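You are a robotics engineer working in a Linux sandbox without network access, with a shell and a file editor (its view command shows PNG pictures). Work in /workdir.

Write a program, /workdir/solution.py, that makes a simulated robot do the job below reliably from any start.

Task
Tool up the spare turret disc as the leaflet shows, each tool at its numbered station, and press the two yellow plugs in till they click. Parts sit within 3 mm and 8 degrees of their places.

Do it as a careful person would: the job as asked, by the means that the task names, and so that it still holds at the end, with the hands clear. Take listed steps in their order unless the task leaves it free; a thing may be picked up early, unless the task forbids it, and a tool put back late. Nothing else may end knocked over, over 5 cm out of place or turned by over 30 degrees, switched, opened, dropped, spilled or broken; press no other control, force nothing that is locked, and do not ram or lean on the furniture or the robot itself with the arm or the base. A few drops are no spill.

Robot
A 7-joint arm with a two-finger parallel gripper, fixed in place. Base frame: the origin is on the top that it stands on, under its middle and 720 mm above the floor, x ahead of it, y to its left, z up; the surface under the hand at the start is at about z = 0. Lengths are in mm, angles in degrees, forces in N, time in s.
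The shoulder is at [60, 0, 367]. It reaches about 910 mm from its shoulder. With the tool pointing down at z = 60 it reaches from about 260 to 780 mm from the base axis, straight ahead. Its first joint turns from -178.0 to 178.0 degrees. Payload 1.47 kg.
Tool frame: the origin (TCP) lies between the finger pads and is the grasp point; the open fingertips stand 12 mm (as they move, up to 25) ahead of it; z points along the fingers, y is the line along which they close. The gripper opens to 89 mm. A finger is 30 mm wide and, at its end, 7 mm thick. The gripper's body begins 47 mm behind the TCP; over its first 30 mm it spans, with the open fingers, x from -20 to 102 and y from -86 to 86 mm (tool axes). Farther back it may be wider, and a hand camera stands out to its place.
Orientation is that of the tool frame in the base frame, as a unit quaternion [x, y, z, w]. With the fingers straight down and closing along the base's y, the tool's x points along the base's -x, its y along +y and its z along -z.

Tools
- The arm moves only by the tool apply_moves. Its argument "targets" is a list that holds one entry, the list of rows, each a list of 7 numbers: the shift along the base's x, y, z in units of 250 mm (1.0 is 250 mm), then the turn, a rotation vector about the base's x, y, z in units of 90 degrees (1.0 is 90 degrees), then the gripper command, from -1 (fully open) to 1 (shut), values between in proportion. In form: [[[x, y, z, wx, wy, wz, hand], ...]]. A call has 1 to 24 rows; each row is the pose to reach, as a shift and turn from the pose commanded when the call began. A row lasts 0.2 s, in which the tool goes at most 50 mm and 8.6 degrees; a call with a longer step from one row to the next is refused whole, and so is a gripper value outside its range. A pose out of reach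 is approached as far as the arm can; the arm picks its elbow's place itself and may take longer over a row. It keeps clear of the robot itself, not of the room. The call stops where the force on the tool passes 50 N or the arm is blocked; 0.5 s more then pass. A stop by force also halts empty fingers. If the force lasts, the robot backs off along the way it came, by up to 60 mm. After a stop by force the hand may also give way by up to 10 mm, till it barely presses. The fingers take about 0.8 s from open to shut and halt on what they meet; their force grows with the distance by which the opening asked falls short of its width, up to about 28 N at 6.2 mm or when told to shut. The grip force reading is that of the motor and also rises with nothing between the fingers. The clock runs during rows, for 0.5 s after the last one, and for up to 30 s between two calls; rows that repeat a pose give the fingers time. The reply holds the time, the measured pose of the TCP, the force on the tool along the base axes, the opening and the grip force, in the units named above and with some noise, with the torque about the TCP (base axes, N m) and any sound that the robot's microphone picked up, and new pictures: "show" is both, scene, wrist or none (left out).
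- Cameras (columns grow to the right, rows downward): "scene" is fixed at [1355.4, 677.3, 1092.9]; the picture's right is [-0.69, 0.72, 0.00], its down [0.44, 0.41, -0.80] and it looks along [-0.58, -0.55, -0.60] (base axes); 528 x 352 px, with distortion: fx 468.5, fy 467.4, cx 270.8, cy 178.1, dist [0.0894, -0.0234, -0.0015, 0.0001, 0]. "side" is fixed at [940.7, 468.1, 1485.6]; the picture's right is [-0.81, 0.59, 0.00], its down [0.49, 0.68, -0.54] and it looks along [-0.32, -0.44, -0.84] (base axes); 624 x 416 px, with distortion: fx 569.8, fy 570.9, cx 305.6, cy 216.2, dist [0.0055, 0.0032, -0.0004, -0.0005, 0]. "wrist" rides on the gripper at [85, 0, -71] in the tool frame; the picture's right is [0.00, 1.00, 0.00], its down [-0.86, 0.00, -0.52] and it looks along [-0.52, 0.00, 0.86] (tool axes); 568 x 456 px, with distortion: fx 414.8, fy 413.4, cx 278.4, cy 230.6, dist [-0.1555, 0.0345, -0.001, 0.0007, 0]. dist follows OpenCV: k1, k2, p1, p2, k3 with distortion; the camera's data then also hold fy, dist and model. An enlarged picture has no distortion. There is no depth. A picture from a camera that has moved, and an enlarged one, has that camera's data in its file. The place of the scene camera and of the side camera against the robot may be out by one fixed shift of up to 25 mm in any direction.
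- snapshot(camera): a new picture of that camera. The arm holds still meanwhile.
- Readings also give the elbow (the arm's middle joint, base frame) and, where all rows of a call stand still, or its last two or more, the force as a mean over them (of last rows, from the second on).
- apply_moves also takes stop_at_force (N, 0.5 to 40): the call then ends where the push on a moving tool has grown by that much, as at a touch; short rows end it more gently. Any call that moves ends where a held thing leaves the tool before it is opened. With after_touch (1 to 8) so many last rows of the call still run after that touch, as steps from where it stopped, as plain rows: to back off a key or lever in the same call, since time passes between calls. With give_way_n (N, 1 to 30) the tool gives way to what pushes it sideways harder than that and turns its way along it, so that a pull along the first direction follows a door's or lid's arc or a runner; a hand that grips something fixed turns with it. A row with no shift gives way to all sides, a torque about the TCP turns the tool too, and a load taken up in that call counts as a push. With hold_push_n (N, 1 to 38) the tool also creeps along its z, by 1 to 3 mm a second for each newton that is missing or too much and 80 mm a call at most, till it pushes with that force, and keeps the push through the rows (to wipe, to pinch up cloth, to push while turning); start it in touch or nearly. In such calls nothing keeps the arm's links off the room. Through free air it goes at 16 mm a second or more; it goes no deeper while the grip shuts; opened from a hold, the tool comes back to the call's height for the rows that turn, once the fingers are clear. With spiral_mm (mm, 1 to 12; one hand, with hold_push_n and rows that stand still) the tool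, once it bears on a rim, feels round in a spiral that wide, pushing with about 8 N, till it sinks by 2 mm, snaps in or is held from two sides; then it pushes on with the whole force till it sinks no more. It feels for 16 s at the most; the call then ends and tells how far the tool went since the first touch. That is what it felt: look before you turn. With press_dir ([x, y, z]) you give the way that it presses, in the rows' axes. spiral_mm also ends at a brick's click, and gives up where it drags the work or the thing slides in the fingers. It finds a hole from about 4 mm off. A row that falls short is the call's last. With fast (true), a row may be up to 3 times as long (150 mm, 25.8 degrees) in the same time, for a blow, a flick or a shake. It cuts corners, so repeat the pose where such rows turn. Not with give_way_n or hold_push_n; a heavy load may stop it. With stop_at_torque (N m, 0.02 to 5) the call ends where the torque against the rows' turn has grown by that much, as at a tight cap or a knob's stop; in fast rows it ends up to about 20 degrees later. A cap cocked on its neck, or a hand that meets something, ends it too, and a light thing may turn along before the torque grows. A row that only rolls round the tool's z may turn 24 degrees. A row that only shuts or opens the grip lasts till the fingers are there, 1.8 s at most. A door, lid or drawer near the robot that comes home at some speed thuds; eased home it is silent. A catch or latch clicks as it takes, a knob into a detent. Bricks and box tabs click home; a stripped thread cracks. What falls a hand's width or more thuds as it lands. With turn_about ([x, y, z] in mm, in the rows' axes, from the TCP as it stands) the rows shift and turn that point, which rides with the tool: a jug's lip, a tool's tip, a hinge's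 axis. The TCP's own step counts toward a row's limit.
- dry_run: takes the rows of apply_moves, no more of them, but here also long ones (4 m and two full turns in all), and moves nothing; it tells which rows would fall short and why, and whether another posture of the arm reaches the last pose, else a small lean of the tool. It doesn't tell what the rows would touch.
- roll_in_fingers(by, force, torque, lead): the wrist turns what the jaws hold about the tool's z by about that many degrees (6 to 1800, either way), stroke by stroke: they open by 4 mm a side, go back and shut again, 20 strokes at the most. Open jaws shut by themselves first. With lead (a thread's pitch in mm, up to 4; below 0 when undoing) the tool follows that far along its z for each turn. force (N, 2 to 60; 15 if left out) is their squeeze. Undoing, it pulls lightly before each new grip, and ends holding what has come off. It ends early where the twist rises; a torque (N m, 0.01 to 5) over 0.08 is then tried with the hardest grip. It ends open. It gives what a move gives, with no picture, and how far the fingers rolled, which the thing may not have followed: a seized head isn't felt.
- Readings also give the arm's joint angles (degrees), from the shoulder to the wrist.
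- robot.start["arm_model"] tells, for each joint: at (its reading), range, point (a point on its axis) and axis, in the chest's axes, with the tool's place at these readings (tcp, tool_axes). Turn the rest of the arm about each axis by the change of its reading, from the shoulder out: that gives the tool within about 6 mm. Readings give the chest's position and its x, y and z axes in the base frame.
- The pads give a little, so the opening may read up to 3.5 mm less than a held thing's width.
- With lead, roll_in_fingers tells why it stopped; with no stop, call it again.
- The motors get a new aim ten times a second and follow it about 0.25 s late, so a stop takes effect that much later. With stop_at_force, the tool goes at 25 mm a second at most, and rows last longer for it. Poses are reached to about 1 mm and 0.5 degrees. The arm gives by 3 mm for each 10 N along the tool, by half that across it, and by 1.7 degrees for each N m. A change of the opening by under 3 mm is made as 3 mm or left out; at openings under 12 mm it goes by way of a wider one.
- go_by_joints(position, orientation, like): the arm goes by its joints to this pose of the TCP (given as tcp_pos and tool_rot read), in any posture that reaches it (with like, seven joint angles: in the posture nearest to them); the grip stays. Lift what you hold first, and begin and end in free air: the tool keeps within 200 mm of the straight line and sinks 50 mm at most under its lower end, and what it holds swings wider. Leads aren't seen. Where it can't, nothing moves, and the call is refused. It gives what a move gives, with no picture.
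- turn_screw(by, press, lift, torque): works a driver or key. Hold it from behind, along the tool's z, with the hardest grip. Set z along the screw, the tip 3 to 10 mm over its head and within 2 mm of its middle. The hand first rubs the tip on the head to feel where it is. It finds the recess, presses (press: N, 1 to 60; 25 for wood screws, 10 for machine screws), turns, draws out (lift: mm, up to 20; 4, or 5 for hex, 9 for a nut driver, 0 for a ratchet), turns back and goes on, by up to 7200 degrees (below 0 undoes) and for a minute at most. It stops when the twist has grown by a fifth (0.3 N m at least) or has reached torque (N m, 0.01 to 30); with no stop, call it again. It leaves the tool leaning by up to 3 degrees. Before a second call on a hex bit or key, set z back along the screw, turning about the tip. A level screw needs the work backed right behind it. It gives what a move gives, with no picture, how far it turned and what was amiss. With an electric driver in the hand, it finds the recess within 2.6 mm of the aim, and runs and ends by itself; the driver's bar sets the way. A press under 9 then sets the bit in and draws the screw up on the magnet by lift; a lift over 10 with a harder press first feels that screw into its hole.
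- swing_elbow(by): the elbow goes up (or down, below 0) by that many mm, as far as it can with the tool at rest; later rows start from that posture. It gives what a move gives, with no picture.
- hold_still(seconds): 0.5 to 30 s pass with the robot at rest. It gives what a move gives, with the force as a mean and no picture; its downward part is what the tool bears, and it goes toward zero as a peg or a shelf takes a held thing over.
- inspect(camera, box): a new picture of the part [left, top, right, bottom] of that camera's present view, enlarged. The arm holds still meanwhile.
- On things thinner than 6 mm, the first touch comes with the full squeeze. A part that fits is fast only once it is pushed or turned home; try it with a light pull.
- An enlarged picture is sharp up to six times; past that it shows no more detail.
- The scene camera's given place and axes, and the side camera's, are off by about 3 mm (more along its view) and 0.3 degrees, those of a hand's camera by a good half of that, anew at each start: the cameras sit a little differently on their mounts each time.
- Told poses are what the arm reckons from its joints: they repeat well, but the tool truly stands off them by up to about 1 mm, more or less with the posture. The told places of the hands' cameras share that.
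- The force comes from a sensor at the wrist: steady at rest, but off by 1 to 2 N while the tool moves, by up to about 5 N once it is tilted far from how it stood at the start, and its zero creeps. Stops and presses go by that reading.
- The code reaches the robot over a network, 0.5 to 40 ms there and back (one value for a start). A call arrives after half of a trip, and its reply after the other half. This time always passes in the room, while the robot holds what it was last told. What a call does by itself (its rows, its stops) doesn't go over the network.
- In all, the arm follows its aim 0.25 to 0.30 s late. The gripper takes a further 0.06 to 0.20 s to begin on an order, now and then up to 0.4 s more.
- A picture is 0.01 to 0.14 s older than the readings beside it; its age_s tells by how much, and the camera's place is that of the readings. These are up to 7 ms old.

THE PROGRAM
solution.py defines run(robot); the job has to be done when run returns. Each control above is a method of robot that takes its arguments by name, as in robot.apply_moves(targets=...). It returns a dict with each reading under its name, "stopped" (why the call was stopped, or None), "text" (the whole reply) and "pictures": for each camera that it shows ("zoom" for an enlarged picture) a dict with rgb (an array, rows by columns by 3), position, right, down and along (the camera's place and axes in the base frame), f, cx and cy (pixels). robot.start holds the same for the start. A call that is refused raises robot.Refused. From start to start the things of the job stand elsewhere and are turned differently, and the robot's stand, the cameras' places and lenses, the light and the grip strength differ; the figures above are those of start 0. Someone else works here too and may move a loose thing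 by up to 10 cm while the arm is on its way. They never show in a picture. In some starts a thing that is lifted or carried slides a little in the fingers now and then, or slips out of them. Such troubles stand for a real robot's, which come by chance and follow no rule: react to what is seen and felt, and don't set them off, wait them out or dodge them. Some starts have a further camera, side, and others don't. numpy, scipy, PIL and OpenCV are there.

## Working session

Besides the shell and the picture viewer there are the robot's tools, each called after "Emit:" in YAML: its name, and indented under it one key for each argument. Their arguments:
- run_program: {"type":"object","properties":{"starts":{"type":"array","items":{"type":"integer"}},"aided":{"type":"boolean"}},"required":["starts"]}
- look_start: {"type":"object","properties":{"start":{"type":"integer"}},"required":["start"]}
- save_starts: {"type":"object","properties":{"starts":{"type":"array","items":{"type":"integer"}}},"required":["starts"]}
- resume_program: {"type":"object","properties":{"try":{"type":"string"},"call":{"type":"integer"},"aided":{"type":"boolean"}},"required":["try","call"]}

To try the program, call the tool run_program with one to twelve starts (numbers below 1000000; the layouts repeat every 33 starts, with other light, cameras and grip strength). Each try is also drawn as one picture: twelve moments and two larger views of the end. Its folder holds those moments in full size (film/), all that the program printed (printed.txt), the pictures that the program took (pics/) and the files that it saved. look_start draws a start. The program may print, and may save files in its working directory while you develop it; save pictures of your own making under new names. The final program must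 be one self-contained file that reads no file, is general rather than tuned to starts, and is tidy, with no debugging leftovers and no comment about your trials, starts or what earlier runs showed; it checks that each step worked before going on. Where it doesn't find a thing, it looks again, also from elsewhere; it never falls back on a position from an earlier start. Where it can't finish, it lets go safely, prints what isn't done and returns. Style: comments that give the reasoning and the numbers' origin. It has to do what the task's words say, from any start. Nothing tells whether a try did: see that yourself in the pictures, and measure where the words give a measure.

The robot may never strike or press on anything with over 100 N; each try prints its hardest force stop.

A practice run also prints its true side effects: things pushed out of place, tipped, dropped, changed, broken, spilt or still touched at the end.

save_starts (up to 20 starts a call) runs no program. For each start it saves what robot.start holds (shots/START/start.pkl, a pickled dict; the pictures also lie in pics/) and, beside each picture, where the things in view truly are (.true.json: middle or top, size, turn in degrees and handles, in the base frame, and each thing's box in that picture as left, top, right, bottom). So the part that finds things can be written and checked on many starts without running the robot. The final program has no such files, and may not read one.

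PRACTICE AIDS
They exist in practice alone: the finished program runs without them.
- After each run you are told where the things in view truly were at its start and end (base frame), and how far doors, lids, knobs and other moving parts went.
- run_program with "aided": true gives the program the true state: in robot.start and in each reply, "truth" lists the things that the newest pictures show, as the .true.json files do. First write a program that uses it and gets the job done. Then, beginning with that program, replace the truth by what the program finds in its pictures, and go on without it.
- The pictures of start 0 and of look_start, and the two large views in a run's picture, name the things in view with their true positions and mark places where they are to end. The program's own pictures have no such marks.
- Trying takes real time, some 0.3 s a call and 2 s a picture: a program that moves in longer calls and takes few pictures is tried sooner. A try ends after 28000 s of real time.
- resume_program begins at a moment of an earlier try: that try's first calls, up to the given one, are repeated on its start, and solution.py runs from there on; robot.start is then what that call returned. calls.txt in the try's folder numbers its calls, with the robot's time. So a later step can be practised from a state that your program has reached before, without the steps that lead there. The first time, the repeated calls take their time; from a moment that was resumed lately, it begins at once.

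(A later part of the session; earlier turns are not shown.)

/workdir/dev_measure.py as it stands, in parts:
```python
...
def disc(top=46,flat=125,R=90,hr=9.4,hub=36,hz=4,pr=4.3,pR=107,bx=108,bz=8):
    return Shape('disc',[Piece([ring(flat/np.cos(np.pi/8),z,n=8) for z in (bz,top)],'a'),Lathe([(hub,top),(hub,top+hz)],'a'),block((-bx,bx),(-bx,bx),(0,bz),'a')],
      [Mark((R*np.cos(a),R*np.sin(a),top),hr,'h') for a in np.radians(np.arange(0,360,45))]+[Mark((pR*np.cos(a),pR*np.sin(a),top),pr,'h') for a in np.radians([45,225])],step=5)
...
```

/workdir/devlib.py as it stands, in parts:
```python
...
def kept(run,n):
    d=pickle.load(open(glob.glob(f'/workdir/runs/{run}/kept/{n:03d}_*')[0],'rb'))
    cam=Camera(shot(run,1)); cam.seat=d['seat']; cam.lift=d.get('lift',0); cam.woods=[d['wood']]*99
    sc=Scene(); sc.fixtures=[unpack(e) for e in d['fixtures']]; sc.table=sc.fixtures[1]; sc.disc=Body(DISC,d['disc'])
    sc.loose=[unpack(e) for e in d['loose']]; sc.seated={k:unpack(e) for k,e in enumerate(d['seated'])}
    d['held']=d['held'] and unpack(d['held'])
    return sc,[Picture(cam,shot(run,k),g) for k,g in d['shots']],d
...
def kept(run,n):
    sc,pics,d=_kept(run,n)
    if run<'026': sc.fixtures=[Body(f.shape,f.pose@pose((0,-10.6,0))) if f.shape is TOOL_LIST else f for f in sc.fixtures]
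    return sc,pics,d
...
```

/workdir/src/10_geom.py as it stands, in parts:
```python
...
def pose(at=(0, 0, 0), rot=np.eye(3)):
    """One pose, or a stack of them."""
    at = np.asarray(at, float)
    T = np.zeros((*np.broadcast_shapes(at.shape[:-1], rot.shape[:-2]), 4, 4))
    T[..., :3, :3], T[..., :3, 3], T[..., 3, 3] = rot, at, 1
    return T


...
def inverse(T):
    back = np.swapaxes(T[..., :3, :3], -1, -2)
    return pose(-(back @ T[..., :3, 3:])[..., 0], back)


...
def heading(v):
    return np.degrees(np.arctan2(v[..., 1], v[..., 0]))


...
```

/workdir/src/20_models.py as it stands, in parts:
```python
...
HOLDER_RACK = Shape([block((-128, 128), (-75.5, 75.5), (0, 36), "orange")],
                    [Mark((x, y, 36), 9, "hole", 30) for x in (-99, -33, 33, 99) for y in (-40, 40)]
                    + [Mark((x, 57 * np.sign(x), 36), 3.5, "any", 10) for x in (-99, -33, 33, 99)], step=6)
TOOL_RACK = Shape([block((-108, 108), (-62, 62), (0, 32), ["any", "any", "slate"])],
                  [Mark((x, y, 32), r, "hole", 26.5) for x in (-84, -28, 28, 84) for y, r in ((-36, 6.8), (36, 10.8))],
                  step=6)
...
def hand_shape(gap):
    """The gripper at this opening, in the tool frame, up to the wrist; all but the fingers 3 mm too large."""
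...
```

View /workdir/v/m.png

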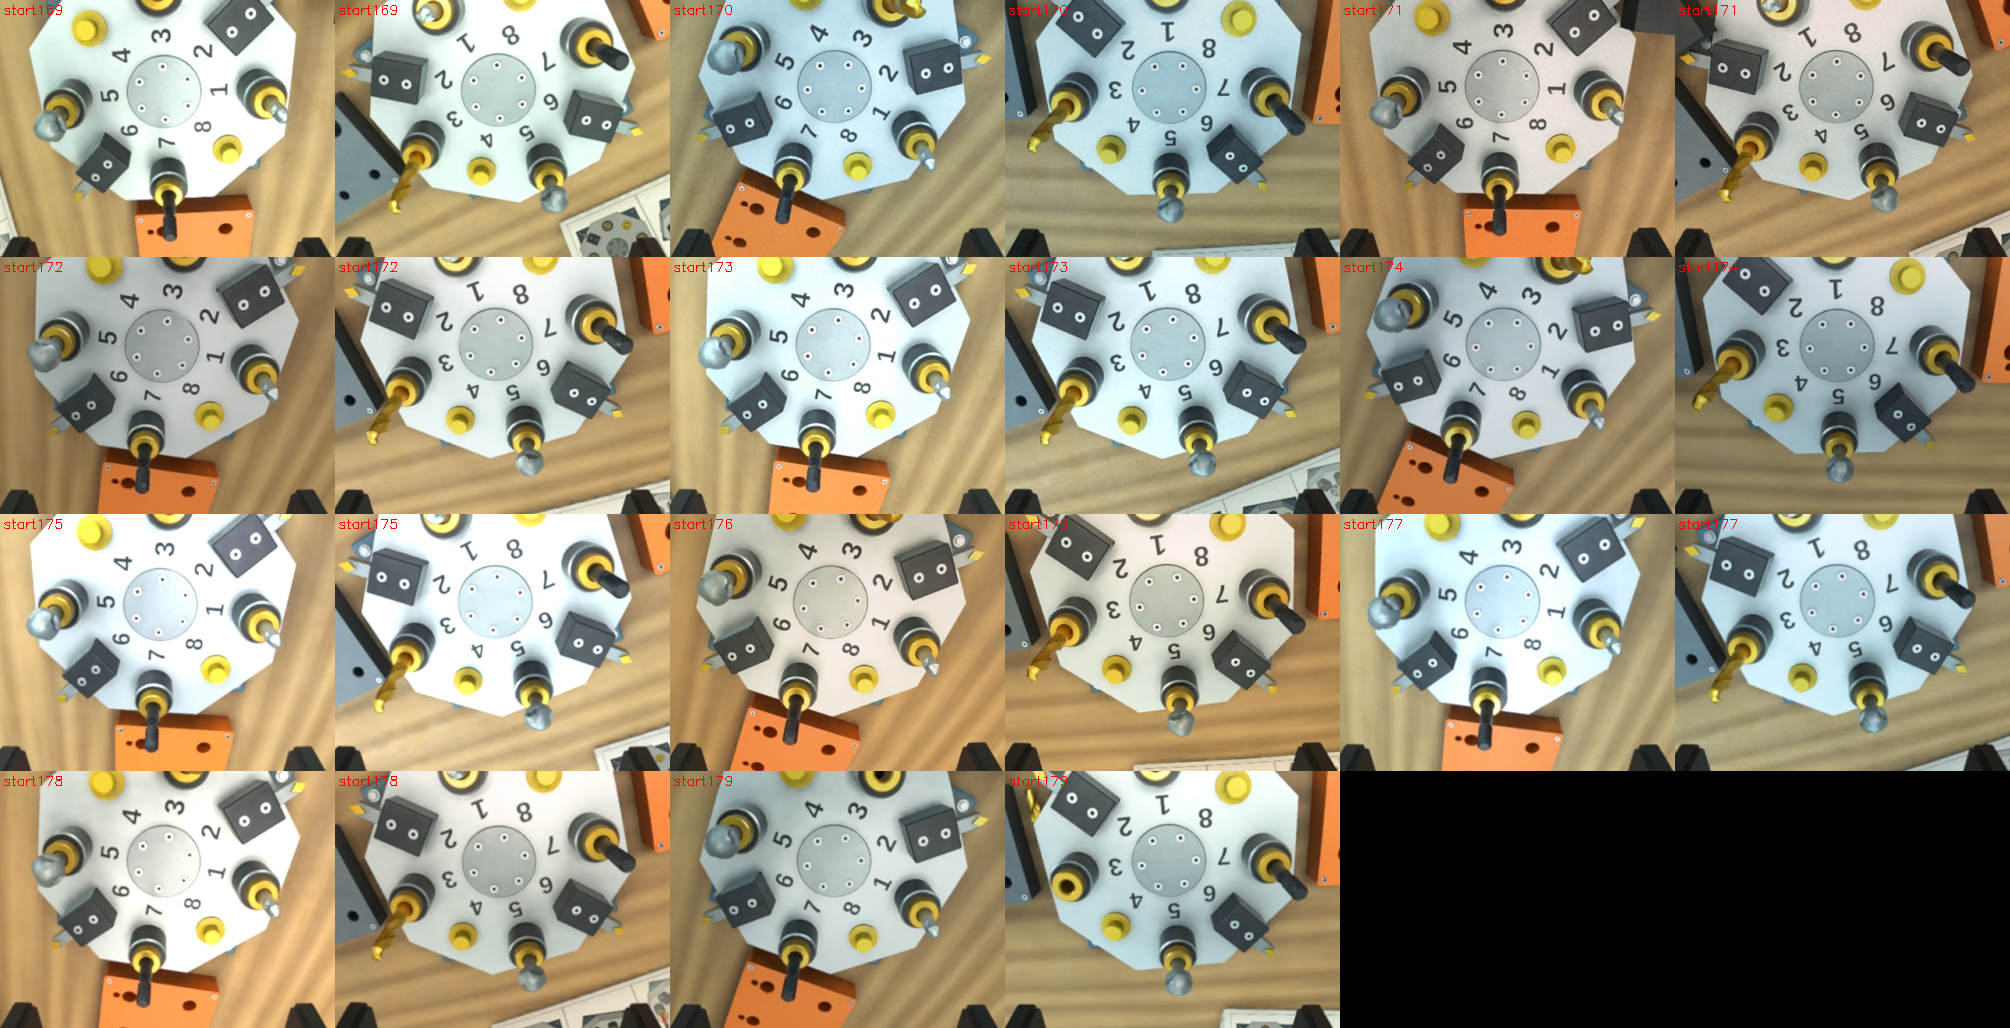

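```bash
cd /workdir && python3 - <<'E'
import cv2, glob, numpy as np
fs=sorted(glob.glob('runs/051_start179/pics/*_wrist.png'))
sel=fs[-46:-3:4]
ims=[]
for f in sel:
    im=cv2.imread(f); im=cv2.resize(im,None,fx=.75,fy=.75); cv2.putText(im,f[-13:-10],(5,20),0,.7,(0,0,255),2); ims.append(im)
while len(ims)%4: ims.append(ims[0]*0)
cv2.imwrite('v/m.png',np.vstack([np.hstack(ims[i:i+4]) for i in range(0,len(ims),4)]))
E
cat src/20_models.py
```

```text
# -------------------------------------------------- what the things look like

# Each finish as mean and spread of its colour against the table's wood (see Picture.colours):
# first as it looks when lit from above, then in shade or on a side that mirrors the table.
FINISHES = {
    "wood": [((0.0, 0.0, 0.0), (0.13, 0.02, 0.03)), ((-0.35, 0.01, -0.02), (0.22, 0.045, 0.045))],
    "alu": [((0.42, -0.19, -0.3), (0.13, 0.04, 0.025))],
    "aluside": [((-0.3, -0.13, -0.2), (0.2, 0.07, 0.06))],
    "paper": [((0.28, -0.14, -0.23), (0.15, 0.02, 0.02)), ((-0.3, -0.16, -0.24), (0.45, 0.06, 0.06))],
    "orange": [((0.0, 0.31, 0.2), (0.11, 0.08, 0.08)), ((-0.7, 0.42, 0.35), (0.28, 0.1, 0.13))],
    "slate": [((-0.14, -0.25, -0.34), (0.12, 0.025, 0.02))],
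    "iron": [((-0.45, -0.33, -0.36), (0.18, 0.04, 0.03)), ((0.2, -0.2, -0.31), (0.25, 0.04, 0.03))],
    "hole": [((-1.1, 0.1, 0.0), (0.28, 0.35, 0.35))],
    "black": [((-0.65, -0.21, -0.31), (0.32, 0.035, 0.03)), ((-1.05, -0.05, -0.14), (0.16, 0.09, 0.07))],
    "steel": [((0.0, -0.21, -0.3), (0.3, 0.04, 0.03)), ((-0.4, -0.09, -0.14), (0.17, 0.055, 0.05)),
              ((-0.3, -0.05, -0.06), (0.12, 0.04, 0.05))],
    "brass": [((0.08, -0.01, 0.45), (0.2, 0.06, 0.15)), ((-0.62, 0.11, 0.58), (0.22, 0.09, 0.17))],
    "yellow": [((0.1, -0.06, 0.55), (0.13, 0.06, 0.17)), ((-0.3, 0.05, 1.0), (0.25, 0.07, 0.3))],
    "any": [],
}
PAINT = {name: k for k, name in enumerate(FINISHES)}

# All sizes below were measured with the hand's camera and by touch.

DISC_TOP = 50.0
STATION_RADIUS, PIN_RADIUS, NUMBER_RADIUS = 90.0, 107.0, 53.0


def on_disc(station, radius=STATION_RADIUS):
    """Stations count anticlockwise from the disc's x axis."""
    return turn(Z, 45 * (station - 1)) @ (radius, 0, DISC_TOP)


DISC = Shape([block((-114, 114), (-114, 114), (0, 8), "iron"),
              Piece([ring(135, z, n=8) for z in (8, DISC_TOP)], ["aluside", "aluside", "alu"]),
              Lathe([(36.3, DISC_TOP), (36.3, 54.2)], "alu")],
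             [Mark(on_disc(k), 8.8, "any", 30) for k in range(1, 9)]
             + [Mark(on_disc(k, PIN_RADIUS), 3.5, "any", 10) for k in (2, 6)], step=6)
HOLDER_RACK = Shape([block((-128, 128), (-75.5, 75.5), (0, 36), "orange")],
                    [Mark((x, y, 36), 9, "hole", 30) for x in (-99, -33, 33, 99) for y in (-40, 40)]
                    + [Mark((x, 57 * np.sign(x), 36), 3.5, "any", 10) for x in (-99, -33, 33, 99)], step=6)
TOOL_RACK = Shape([block((-108, 108), (-62, 62), (0, 32), ["any", "any", "slate"])],
                  [Mark((x, y, 32), r, "hole", 26.5) for x in (-84, -28, 28, 84) for y, r in ((-36, 6.8), (36, 10.8))],
                  step=6)


def sign_board(half_width, foot, back, top, depth, toe):
    """A printed board that faces along y and leans back, with the room that its stand takes."""
    xs = (-half_width, half_width)
    return Shape([Piece([rectangle(xs, (-3, 0), foot), rectangle(xs, (-back - 3, -back), top)], "paper"),
                  Piece([rectangle(xs, (-depth, -4), 0), rectangle(xs, (-back - 5, -back - 4), top - 2)], "any"),
                  block(xs, (-depth, toe), (0, min(foot, 6)), "any")], step=8)


LEAFLET = sign_board(210, 1, 152, 265, 193, 0)
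TOOL_LIST = sign_board(125, 26, 107, 230, 118, 20)

# The plate that the arm stands on, the arm's foot and the mast behind it, in the base frame.
MOUNT = Shape([block((-148, 139), (-134, 221), (0, 102), "any"), Lathe([(66, 100), (66, 400)], "any", (60, 0)),
               Lathe([(50, 100), (50, 400)], "any", (-100, 170))])


@dataclass(eq=False)
class Hold:
    """Two opposite sides that the pads can take, with points half-way between the places that they touch."""
    axis: np.ndarray
    width: float
    points: np.ndarray


def round_hold(radius, low, high):
    return Hold(Y, 2 * radius, grid([0], [0], np.arange(low + 0.5, high)))


def end_hold(length, radius):
    return Hold(Z, length, ring(radius, length / 2))


class Kind(Shape):
    """A kind of loose part.  Its origin is at its foot and z runs along its axis.

    `rests` are the directions that point up when it lies or leans, as (tilt from z, heading).
    `twins` are the turns that leave its bulk as it was: end for end or, for a block, those of a cube.
    """

    def __init__(self, name, paint, pieces, marks=(), *, holds, rests, count=1, turned=True):
        super().__init__(pieces, marks)
        self.name, self.paint, self.holds, self.count, self.turned = name, paint, holds, count, turned
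        self.rests = [swing(turn(Z, toward) @ turn(Y, tilt) @ Z, Z) for tilt, toward in [(0, 0), *rests]]
        self.length = self.corners[:, 2].max()
        points, _, paints, _ = self.skin
        self.heart = points[paints == PAINT[paint]].mean(0)
        turns = turn(X, [180]) if turned else Rotation.create_group("O").as_matrix()
        self.twins = pose(self.heart, turns[turns.trace(axis1=1, axis2=2) < 2.9]) @ pose(-self.heart)

    def oddness(self, poses):
        """The share of its evidence that a pose forfeits: most parts stand upright, and few are between rests."""
        off = angle_between(poses[:, None, 2, :3], np.array(self.rests)[:, 2]) if not self.turned else abs(
            angle_between(poses[:, None, 2, :3], Z) - angle_between(np.array(self.rests)[:, 2], Z))
        return 0.06 * (off[:, 0] > 20) + np.minimum(off.min(1), 10) / 200


def drill(name, paint, length, point):
    return Kind(name, paint, [Lathe([(5, 0), (6, 1), (6, length - point), (0.3, length)], paint)],
                holds=[round_hold(6, 1, length - point)], rests=[(90, 0)])


SHANK = Lathe([(6.5, 0), (8, 1.5), (8, 30)], "steel")
PLUG = Kind("plug", "yellow",
            [Lathe([(7, 0), (8, 1), (8, 14)], "yellow"), Lathe([(16, 14), (16, 18)], "yellow"),
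             Lathe([(9, 18), (9, 33), (8, 34)], "yellow")],
            holds=[round_hold(9, 18, 33), round_hold(16, 14, 18), round_hold(8, 1, 14), end_hold(34, 6)],
            rests=[(60, 0), (115, 0), (180, 0)], count=2)
SQUARE = Kind("square holder", "black",
              [SHANK, block((-19, 23), (-18, 18), (30, 64), "black"), Lathe([(3, 22), (3, 30)], "steel", (17, 0)),
               block((23, 45.5), (-5.8, 5.8), (50, 62), "steel"),
               prism([(36, 0), (43.5, -4.5), (51, 0), (43.5, 4.5)], 62, 65, "brass")],
              [Mark((x, 0, 64), 4.2, "steel") for x in (-8.5, 10.5)],
              holds=[Hold(Y, 36, grid(range(-18, 23, 4), [0], range(31, 64, 4))),
                     Hold(X, 42, grid([2], range(-16, 17, 4), range(31, 64, 4))), end_hold(64, 5)],
              rests=[(90, 0), (90, 90), (90, -90), (54, 180), (55, 153), (55, -153), (180, 0)],
              count=2, turned=False)
ROUND = Kind("round holder", "black",
             [SHANK, Lathe([(20, 30), (20, 62.5), (18.5, 64)], ["black", "black", "steel", "black"])],
             [Mark((0, 0, 64), 11.8, "steel"), Mark((0, 0, 64), 10.3, "black", 28)],
             holds=[round_hold(20, 30, 62), round_hold(8, 2, 30), end_hold(64, 5)],
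             rests=[(40, 0), (90, 0), (180, 0)], count=4)
SLEEVE = Kind("sleeve", "brass",
              [Lathe([(9, 0), (10, 1), (10, 26)], "brass"), Lathe([(14, 26), (14, 37), (13, 38)], "brass")],
              [Mark((0, 0, 38), 6.6, "hole", 40)],
              holds=[round_hold(14, 26, 37), round_hold(10, 1, 26), end_hold(38, 8)],
              rests=[(81, 0), (180, 0)], count=4)
COUNTERSINK = Kind("countersink", "steel",
                   [Lathe([(5, 0), (6, 1), (6, 64)], "steel"),
                    Lathe([(6, 64), (12.5, 67), (12.5, 73), (0.3, 87)], "steel")],
                   holds=[round_hold(12.5, 67, 73), round_hold(6, 1, 64)], rests=[(84, 0)])
SPOT_DRILL = drill("spot drill", "steel", 79, 6)
TAP = Kind("thread tap", "black",
           [Lathe([(5, 0), (6, 1), (6, 65)], "black"), Lathe([(4.8, 65), (4.8, 76)], "black"),
            Lathe([(6, 76), (6, 98), (4.5, 102)], "black")],
           holds=[round_hold(6, 1, 98)], rests=[(90, 0)])
TWIST_DRILL = drill("twist drill", "brass", 121, 4)
KINDS = [PLUG, SQUARE, ROUND, SLEEVE, COUNTERSINK, SPOT_DRILL, TAP, TWIST_DRILL]


PALM = -44  # where the gripper's body begins along the tool's z, with 3 mm to spare


@lru_cache
def hand_shape(gap):
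    """The gripper at this opening, in the tool frame, up to the wrist; all but the fingers 3 mm too large."""
    tip = finger_tip(gap)
    inner, closed = gap / 2, 89 - gap
    knuckle_y, knuckle_z = 86 - 0.35 * closed, -68 + 0.38 * closed
    pieces = [block((-28, 28), (-54, 54), (-75, PALM), "any"), block((-40, 40), (-54, 54), (-155, -72), "any"),
              Piece([ring(47, z, n=8) for z in (-290, -155)], "any"), block((-59, -32), (-25, 25), (-121, -77), "any"),
              block((72, 111), (-16, 16), (-102, -62), "any"), block((35, 88), (-16, 16), (-128, -82), "any")]
    for side in (1, -1):
        def span(a, b):
            return sorted((side * a, side * b))
        pieces += [block((-15, 15), span(inner, inner + 7), (tip - 38, tip), "any"),
                   block((-11, 11), span(inner + 7, inner + 14.5), (tip - 50, tip - 8), "any"),
                   Piece([rectangle((-14, 14), span(20, knuckle_y), knuckle_z - 8),
                          rectangle((-14, 14), span(inner + 3, inner + 20), tip - 38)], "any")]
    return Shape(pieces)


def finger_tip(gap):
    """How far the tips stand ahead of the TCP: the fingers swing on 55 mm links."""
    return np.sqrt(55 ** 2 - (35.5 - (89 - gap) / 2) ** 2) - 30


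def open_pads():
    """The pads of the open hand, in the tool frame; all is masked but the two edges that stand against the bench."""
    pieces = []
    for side in (1, -1):
        pieces += [block((-14.6, 15), sorted((side * 44.5, side * 46)), (-25, 10.85), "black"),
                   block((-14.59, 15), sorted((side * 45, side * 52)), (-34, 10.84), "any"),
                   block((10, 17), sorted((side * 43, side * 52)), (-34, 13), "any"),
                   block((-17, 17), sorted((side * 43, side * 52)), (-34, -19), "any")]
    return Shape(pieces, step=1.5)
```

View /workdir/v/m.png

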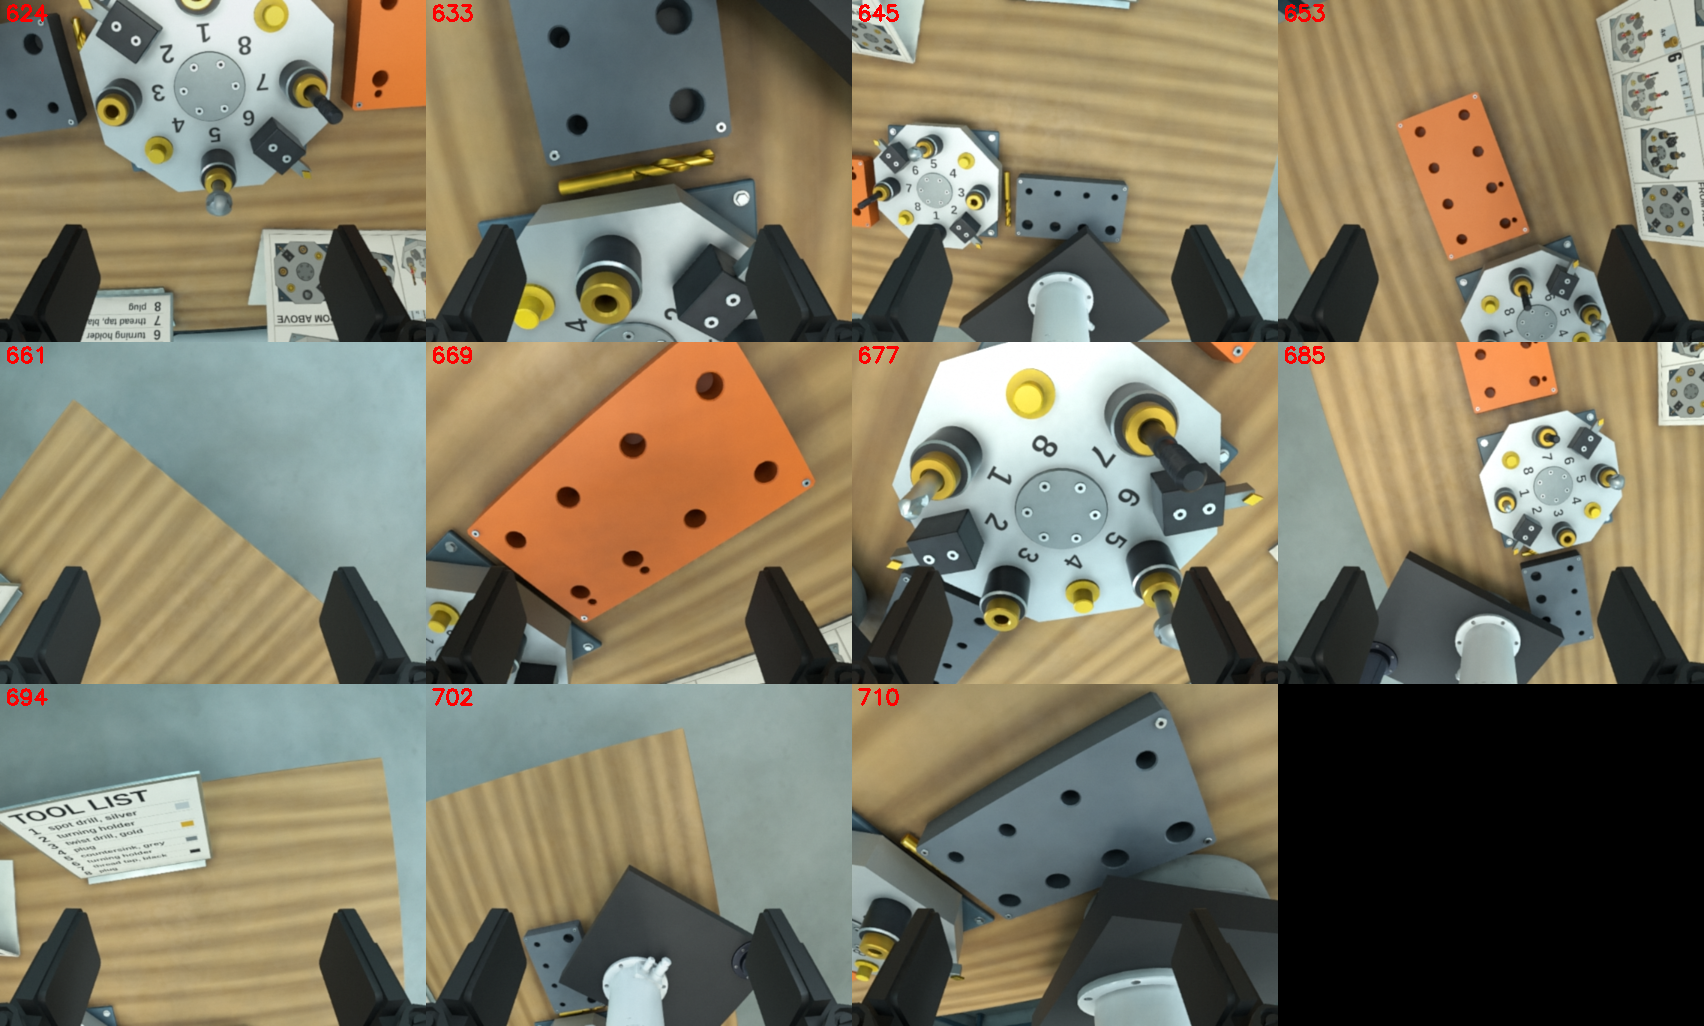

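```bash
cd /workdir && cat t45.py; echo ------; cat t46.py; echo ------; grep -n "class Relief" -A48 src/10_geom.py; cat build.sh
```

```text
# parts lying near the robot's mount
from devlib import *
half=int(sys.argv[1]); rnd=np.random.default_rng(half+10*int(os.environ.get('SEED',0)))
run,st=(('027_start34',1),('034_start68',2))[half]
sc,pics,d=kept(run,2); del pics; sc.loose=[]; j=offline_job(sc,st)
only=[int(x) for x in os.environ.get('ONLY','').split()]
for n in range(int(os.environ.get('N',14))):
    K=[SPOT_DRILL,TAP,TWIST_DRILL,COUNTERSINK,SLEEVE,SLEEVE,SLEEVE][rnd.integers(7)]
    seats=[s for s in SEATS if s.kind is K]; seat=seats[rnd.integers(len(seats))]; sc.seated={}
    for s in SEATS[:SEATS.index(seat)]: sc.seated[s]=j.home(s)
    G=Relief(sc.firm(),0); rest=[r for r in K.rests if abs(r[2,2])<.3][0]
    while True:
        part=on_table(K,np.array([rnd.uniform(-200,260),rnd.uniform(-200,-60),0]),turn(Z,rnd.uniform(0,360))@rest)
        if G.room(place(part.pose,K.shell))>-.5 and norm(part.middle[:2]-[60,0])<260: break
    if only and n not in only: continue
    out=[]; t0=time.process_time(); at=part.middle; h=heading(part.pose[:3,2])
    for step in range(6):
        sc.loose=[part]; tr,direct=j.plan(part,seat)
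        if not tr.hold:
            w=best_shove(j.space(but=part),part,sc.table,j.whim(part))
            if not w: out.append('STUCK'); break
            out.append('shove%d/%d L%d'%(norm(w[2]),heading(w[2]),angle_between(w[0][:3,2],-Z))); part=Body(K,pose(w[2]-8*unit(w[2]))@part.pose); continue
        out.append('%s%d(%.1f)'%('' if direct else 'table T%d '%angle_between(tr.end.part.pose[:3,2],Z),tr.hold.width,tr.cost))
        break
    else: out.append('LOOP')
    print(half,n,K.name,at[:2].round(),'h%d'%h,*out,'%.0fs'%(time.process_time()-t0),flush=True)
------
# parts lying in the gap between tool rack and disc
from devlib import *
half=int(sys.argv[1]); rnd=np.random.default_rng(half+10*int(os.environ.get('SEED',0)))
only=[int(x) for x in os.environ.get('ONLY','').split()]
for run,st in ((('027_start34',1),('034_start64',31)),(('034_start68',2),('025_start5',5)))[half]:
  sc,pics,d=kept(run,2); del pics; sc.loose=[]; j=offline_job(sc,st)
  rack=[f for f in sc.fixtures if f.shape is TOOL_RACK][0]; u=-sc.disc.pose[:3,1]; u*=np.sign(u@(rack.middle-sc.disc.middle)); v=np.cross(Z,u)
  for n in range(int(os.environ.get('N',7))):
    K=[SPOT_DRILL,TAP,TWIST_DRILL,COUNTERSINK,SLEEVE,SLEEVE,SLEEVE][n%7]
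    seats=[s for s in SEATS if s.kind is K]; seat=seats[rnd.integers(len(seats))]; sc.seated={}
    for s in SEATS[:SEATS.index(seat)]: sc.seated[s]=j.home(s)
    G=Relief(sc.firm(),0); rest=[r for r in K.rests if abs(r[2,2])<.3][0]
    while True:
        part=on_table(K,sc.disc.pose[:3,3]+u*rnd.uniform(125,157)+v*rnd.uniform(-70,70),turn(Z,rnd.uniform(0,360))@rest)
        if G.room(place(part.pose,K.shell))>-.5: break
    if only and n not in only: continue
    out=[]; t0=time.process_time(); at=place(inverse(sc.disc.pose),part.middle); h=heading(part.pose[:3,2])-heading(v)
    for step in range(6):
        sc.loose=[part]; tr,direct=j.plan(part,seat)
        if not tr.hold:
            w=best_shove(j.space(but=part),part,sc.table,j.whim(part))
            if not w: out.append('STUCK'); break
            out.append('shove%d/%d L%d'%(norm(w[2]),wrap(heading(w[2])-heading(v)),angle_between(w[0][:3,2],-Z))); part=Body(K,pose(w[2]-8*unit(w[2]))@part.pose); continue
        out.append('%s%d(%.1f)'%('' if direct else 'table T%d '%angle_between(tr.end.part.pose[:3,2],Z),tr.hold.width,tr.cost))
        break
    else: out.append('LOOP')
    print(st,n,K.name,at[:2].round(),'h%d'%wrap(h),*out,'%.0fs'%(time.process_time()-t0),flush=True)
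------
331:class Relief:
332-    """The height of some bodies over the table.
333-
334-    Near things the hand only ever moves straight up and down, so whatever is above it is clear all the way.
335-    """
336-
337-    def __init__(self, bodies, margin=0):
338-        patches = [body.patch(margin) for body in bodies if body.shape.corners[:, 2].max() > 0]  # all but the table
339-        bounds = np.array([end for patch, low in patches for end in (low, low + patch.shape)] or [(0, 0)])
340-        self.low = bounds.min(0) - 1  # a rim of bare table stands for all that lies outside
341-        self.heights = np.zeros(bounds.max(0) + 1 - self.low, np.float32)
342-        for patch, low in patches:
343-            there = self.heights[tuple(map(slice, low - self.low, low - self.low + patch.shape))]
344-            np.maximum(there, patch, out=there)
345-
346-    def under(self, points):
347-        cells = [(points[..., k] + (0.5 - self.low[k])).astype(int) for k in (0, 1)]
348-        return self.heights.take(np.ravel_multi_index(cells, self.heights.shape, mode="clip"))
349-
350-    def room(self, points):
351-        """How far a cloud of points, or each of a stack, can sink before it touches."""
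352-        return (points[..., 2] - self.under(points)).min(-1)
#!/bin/bash
# build.sh dev | final
cd /workdir
if [ "$1" = final ]; then cat src/[0-8][05]_*.py | grep -v '#dev$' > solution.py
else cat src/[0-9][05]_*.py > solution.py; fi
python3 -c "compile(open('solution.py').read(),'solution.py','exec')" && wc -l solution.py
```

```bash
cd /workdir && ls -d runs/*_start{14,47,80,113}/kept 2>/dev/null; grep -n "def kept" -A22 devlib.py; grep -n "def offline_job" -A14 devlib.py; sed -n 1,12p devlib.py; (N=7 timeout 280 python3 t46.py 0 > /tmp/a0.txt 2>&1 &) ; N=7 timeout 280 python3 t46.py 1 > /tmp/a1.txt 2>&1; sleep 5; cat /tmp/a0.txt /tmp/a1.txt
```

```text
runs/015_start14/kept
runs/028_start47/kept
runs/029_start47/kept
runs/035_start80/kept
43:def kept(run,n):
44-    d=pickle.load(open(glob.glob(f'/workdir/runs/{run}/kept/{n:03d}_*')[0],'rb'))
45-    cam=Camera(shot(run,1)); cam.seat=d['seat']; cam.lift=d.get('lift',0); cam.woods=[d['wood']]*99
46-    sc=Scene(); sc.fixtures=[unpack(e) for e in d['fixtures']]; sc.table=sc.fixtures[1]; sc.disc=Body(DISC,d['disc'])
47-    sc.loose=[unpack(e) for e in d['loose']]; sc.seated={k:unpack(e) for k,e in enumerate(d['seated'])}
48-    d['held']=d['held'] and unpack(d['held'])
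49-    return sc,[Picture(cam,shot(run,k),g) for k,g in d['shots']],d
50-def seat6(cam): return np.r_[cam.seat[:3,3],rotation_vector(cam.seat[:3,:3])].round(2)
51-def crop(p,at,r=60,size=300,im=None):
52-    at=np.array(at,float); u=p.pixels(at); s=414*r/norm(at-p.eye)
53-    if not(0<u[0]<568 and 0<u[1]<456): return None
54-    im=p.rgb if im is None else im; k=im.shape[0]/456; u=(u+.5)*k; s*=k
55-    return cv2.warpAffine(im,np.array([[size/2/s,0,size/2-u[0]*size/2/s],[0,size/2/s,size/2-u[1]*size/2/s]]),(size,size),flags=cv2.INTER_CUBIC)
56-def crops(pics,at,r=60,size=300,B=None): return [i for i in (crop(p,at,r,size,draw(p,B,3) if B else None) for p in pics) if i is not None]
57-def offline_job(sc,start):
58-    class A: pass
59-    j=Job.__new__(Job); j.scene=sc; j.arm=A(); j.arm.held=None; j.arm.kinematics=Kinematics(pickle.load(open(f'/workdir/shots/{start}/start.pkl','rb'))); j.setbacks=[]; j.random=np.random.default_rng(0); j.pressed=set()
60-    return j
61-_kept=kept
62:def kept(run,n):
63-    sc,pics,d=_kept(run,n)
64-    if run<'026': sc.fixtures=[Body(f.shape,f.pose@pose((0,-10.6,0))) if f.shape is TOOL_LIST else f for f in sc.fixtures]
65-    return sc,pics,d
66-_kept2=kept
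67:def kept(run,n):
68-    sc,pics,d=_kept2(run,n)
69-    if run=='025_start32': pics[0].camera.seat=pose((-2.69,0.61,1.94),turn(np.array([.2,.08,0])))
70-    return sc,pics,d
57:def offline_job(sc,start):
58-    class A: pass
59-    j=Job.__new__(Job); j.scene=sc; j.arm=A(); j.arm.held=None; j.arm.kinematics=Kinematics(pickle.load(open(f'/workdir/shots/{start}/start.pkl','rb'))); j.setbacks=[]; j.random=np.random.default_rng(0); j.pressed=set()
60-    return j
61-_kept=kept
62-def kept(run,n):
63-    sc,pics,d=_kept(run,n)
64-    if run<'026': sc.fixtures=[Body(f.shape,f.pose@pose((0,-10.6,0))) if f.shape is TOOL_LIST else f for f in sc.fixtures]
65-    return sc,pics,d
66-_kept2=kept
67-def kept(run,n):
68-    sc,pics,d=_kept2(run,n)
69-    if run=='025_start32': pics[0].camera.seat=pose((-2.69,0.61,1.94),turn(np.array([.2,.08,0])))
70-    return sc,pics,d
import pickle,time,glob,os,sys
for _f in sorted(glob.glob('/workdir/'+os.environ.get('SRC','src')+'/[1-9][05]_*.py')):
    exec(compile(open(_f).read(),_f,'exec'))
def sheet(ims,cols,out='v/m.png',names=None):
    H=max(i.shape[0] for i in ims); W=max(i.shape[1] for i in ims)
    rows=(len(ims)+cols-1)//cols; M=np.zeros((rows*H,cols*W,3),np.uint8)
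    for k,i in enumerate(ims):
        M[k//cols*H:k//cols*H+i.shape[0],k%cols*W:k%cols*W+i.shape[1]]=i
        if names: cv2.putText(M,str(names[k]),(k%cols*W+3,k//cols*H+14),0,0.45,(255,0,0),1)
    cv2.imwrite(out,M[...,::-1])
SH={'round':ROUND,'brass':SLEEVE,'spot':SPOT_DRILL,'twist':TWIST_DRILL,'countersink':COUNTERSINK,'thread':TAP,'square':SQUARE,'yellow':PLUG}
def load(run):
1 0 spot drill [ -4. 141.] h-167 STUCK 2s
1 1 thread tap [ 34. 143.] h-2 STUCK 1s
1 2 twist drill [-67. 141.] h-170 table T89 12(2.7) 1s
1 3 countersink [-44. 153.] h150 table T84 12(1.6) 3s
1 4 sleeve [-65. 144.] h-63 28(4.4) 2s
1 5 sleeve [ 61. 137.] h171 STUCK 1s
1 6 sleeve [-69. 135.] h-168 table T81 38(2.5) 5s
31 0 spot drill [-66. 156.] h91 table T89 12(1.4) 2s
31 1 thread tap [ 60. 145.] h-1 STUCK 1s
31 2 twist drill [ 37. 138.] h179 STUCK 1s
31 3 countersink [-69. 135.] h5 25(6.2) 0s
31 4 sleeve [-68. 143.] h-148 table T81 38(2.7) 4s
31 5 sleeve [-48. 148.] h154 table T81 20(1.6) 4s
31 6 sleeve [-55. 153.] h-72 STUCK 1s
2 0 spot drill [-40. 136.] h19 STUCK 2s
2 1 thread tap [ 33. 132.] h-179 STUCK 1s
2 2 twist drill [ -2. 141.] h-178 STUCK 1s
2 3 countersink [-54. 151.] h147 table T84 12(1.0) 2s
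2 4 sleeve [ 50. 141.] h168 STUCK 1s
2 5 sleeve [-64. 139.] h-106 table T81 28(2.9) 5s
2 6 sleeve [-54. 140.] h24 STUCK 1s
5 0 spot drill [ 51. 136.] h3 STUCK 2s
5 1 thread tap [-52. 136.] h15 STUCK 1s
5 2 twist drill [-19. 139.] h1 STUCK 1s
5 3 countersink [-68. 137.] h10 table T84 25(3.1) 2s
5 4 sleeve [ 33. 141.] h5 STUCK 1s
5 5 sleeve [-50. 154.] h-55 28(5.8) 0s
5 6 sleeve [-60. 143.] h-134 table T81 38(2.5) 5s
```

```bash
cd /workdir && ls shots | tr '\n' ' '; echo; grep -n "def patch" -B2 -A22 src/10_geom.py; grep -n "def shell" -B2 -A12 src/10_geom.py; cat > t70.py <<'E'
from devlib import *
for run,st in (('035_start80',14),('027_start34',1),('034_start64',31),('034_start68',2),('025_start5',5)):
    sc,pics,d=kept(run,2); del pics
    rack=[f for f in sc.fixtures if f.shape is TOOL_RACK][0]
    T=inverse(sc.disc.pose)@rack.pose
    print(run, sc.disc.pose[:2,3].round(1), round(heading(sc.disc.pose[:3,0]),2), 'rack',T[:3,3].round(1), round(heading(T[:3,0]),2), 'gap', round(abs(T[1,3])-108-124.7,1))
    rack=[f for f in sc.fixtures if f.shape is HOLDER_RACK][0]
    T=inverse(sc.disc.pose)@rack.pose
    print('   holder rack',T[:3,3].round(1), round(heading(T[:3,0]),2), 'gap', round(abs(T[1,3])-128-124.7,1))
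print(len(hand_shape(0).shell), len(hand_shape(0).corners))
E
python3 t70.py; sed -n 1,249p src/40_arm.py | grep -n "def follow" -A32
```

```text
0 1 10 11 12 13 14 15 16 17 18 19 2 20 21 22 23 24 25 26 27 28 29 3 30 31 32 33 34 35 36 37 38 39 4 5 6 7 8 9 
309-        return place(self.pose, self.shape.middle)
310-
311:    def patch(self, margin):
312-        """Its height on a 1 mm grid, widened by `margin` (narrowed if below 0), and that grid's first cell."""
313-        if 0 not in self.patches:
314-            corners = place(self.pose, self.shape.corners)[:, :2]
315-            low, high = np.floor(corners.min(0)).astype(int), np.ceil(corners.max(0)).astype(int) + 1
316-            cells, sky = np.mgrid[low[0]:high[0], low[1]:high[1]], 1000.0
317-            starts, down = place(inverse(self.pose), np.dstack([*cells, np.full(high - low, sky)])), -self.pose[2, :3]
318-            fall = np.concatenate([np.min([piece.cast(some, down)[0] for piece in self.shape.pieces], axis=0)
319-                                   for some in in_lots(starts.reshape(-1, 3), 4000)]).reshape(high - low).clip(max=sky)
320-            heights = sky - fall
321-            for mark in self.shape.marks:
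322-                heights[mark.covers(starts + fall[..., None] * down)] -= mark.depth
323-            self.patches[0] = heights.astype(np.float32), low
324-        if margin not in self.patches:
325-            (heights, low), pad = self.patches[0], abs(margin)
326-            brush = cv2.getStructuringElement(cv2.MORPH_ELLIPSE, (2 * pad + 1,) * 2)
327-            self.patches[margin] = (cv2.dilate if margin > 0 else cv2.erode)(np.pad(heights, pad), brush), low - pad
328-        return self.patches[margin]
329-
330-
331-class Relief:
332-    """The height of some bodies over the table.
333-
264-
265-    @cached_property
266:    def shell(self):
267-        """Points along the edges and over the faces, too close for a drill to pass, for telling what it would touch."""
268-        edges = [np.linspace(a, b, int(norm(b - a) / 4) + 2) for piece in self.pieces for a, b, *_ in piece.edges()]
269-        points = thinned(np.vstack([self.corners, *edges, thinned(self.surface(9000, PAINT)[0], 8)]), 3)
270-        return points[self.distance(points) > -0.5]
271-
272-    @cached_property
273-    def edge_rows(self):
274-        edges = [edge for piece in self.pieces if piece.faces[1][2] != "any" for edge in piece.edges()]
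275-        for mark in self.marks:
276-            rim = ring(mark.radius * Lathe.bulge, mark.at[2], mark.at)
277-            edges += [(a, b, Z, Z) for a, b in zip(rim, np.roll(rim, -1, axis=0))]
278-        rows = []
035_start80 [375.5  49.5] 135.0 rack [ 29.2 264.5   0. ] -89.88 gap 31.8
   holder rack [  30.1 -286.1    0. ] -89.96 gap 33.4
027_start34 [ 299.8 -230.1] 89.93 rack [ 29.5 264.9   0. ] -89.98 gap 32.2
   holder rack [  30.1 -285.5    0. ] -90.01 gap 32.8
034_start64 [ 399.9 -280.1] 89.74 rack [ 28.8 264.3   0. ] -89.75 gap 31.6
   holder rack [  30.3 -285.6    0. ] 89.99 gap 32.9
034_start68 [ 251.2 -282.4] 89.94 rack [ 29.3 264.9   0. ] 90.25 gap 32.2
   holder rack [  30.6 -285.9    0. ] -89.78 gap 33.2
025_start5 [409.5  84.2] 135.46 rack [ 31.6 266.1  -0. ] -91.01 gap 33.4
   holder rack [  27.4 -285.5    0. ] -90.51 gap 32.8
3284 104
122:    def follow(self, poses, pace=BRISK, **options):
123-        """Goes through these poses on straight lines, in rows of that share of the longest allowed."""
124-        way = np.concatenate([self.tool[None], poses.reshape(-1, 4, 4)])
125-        rots = Rotation.from_matrix(way[:, :3, :3])
126-        turns = np.degrees((rots[1:] * rots[:-1].inv()).magnitude())
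127-        steps = np.maximum(norm(np.diff(way[:, :3, 3], axis=0)) / 50, turns / 8.6) / pace
128-        gone = np.concatenate([[0], np.cumsum(steps + 1e-6)])
129-        stops = np.linspace(0, gone[-1], int(gone[-1]) + 2)[1:]
130-        stops = np.append(stops, [gone[-1]] * (not options))  # a row more lets the arm catch up
131-        places = np.column_stack([np.interp(stops, gone, along) for along in way[:, :3, 3].T])
132-        rows = pose(places, Slerp(gone, rots)(stops).as_matrix())
133-        for some in in_lots(rows, 20):
134-            self._rows((some - self.tool)[:, :3, 3], rotation_vector(some[:, :3, :3] @ self.tool[:3, :3].T), **options)
135-            if self.stopped:
136-                break
137-
138-    def sink(self, by, force):
139-        """Goes straight down, slowly, but no farther than till it pushes with that force."""
140-        self.follow(raised(self.tool, -by), pace=SLOW, stop_at_force=force)
141-
142-    def rise(self, by):
143-        self.follow(raised(self.tool, by), pace=0.3)
144-
145-    def push(self, force, **options):
146-        """Pushes straight down with that force for 1.6 s."""
147-        self._rows(np.zeros((8, 3)), np.zeros((8, 3)), hold_push_n=force, press_dir=[0, 0, -1], **options)
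148-
149-    def wiggle(self, angle):
150-        """Twists the held part to and fro, bearing down on it and giving way sideways, and tells whether it sank.
151-
152-        The arm is the spring: 3.5 mm make 12 N.
153-        """
154-        height, axis = self.tool[2, 3], (self.tool @ self.held.pose - self.tool)[:3, 3] * [1, 1, 0]
```

```bash
cd /workdir && cmp solution.py runs/051_start179/solution.py && cmp solution.py runs/049_start147/solution.py && echo "solution.py is the version that was tried"; F="runs/049_*/printed.txt runs/050_*/printed.txt runs/051_*/printed.txt"; echo tries $(ls $F | wc -l) done $(grep -l "tooled up" $F | wc -l); echo slips $(cat $F | grep -c slipped) in $(grep -l slipped $F | wc -l); echo missed $(cat $F | grep -c "did not get hold") in $(grep -l "did not get hold" $F | wc -l); cat $F | grep -v -E "slipped|did not get hold|tooled up" | sort | uniq -c
```

```text
solution.py is the version that was tried
tries 33 done 31
slips 21 in 13
missed 10 in 10
      1 Not done: sleeve at station 3, twist drill at station 3
      1 Not done: twist drill at station 3
      8 twist drill at station 3: the hand can't get at the twist drill
```

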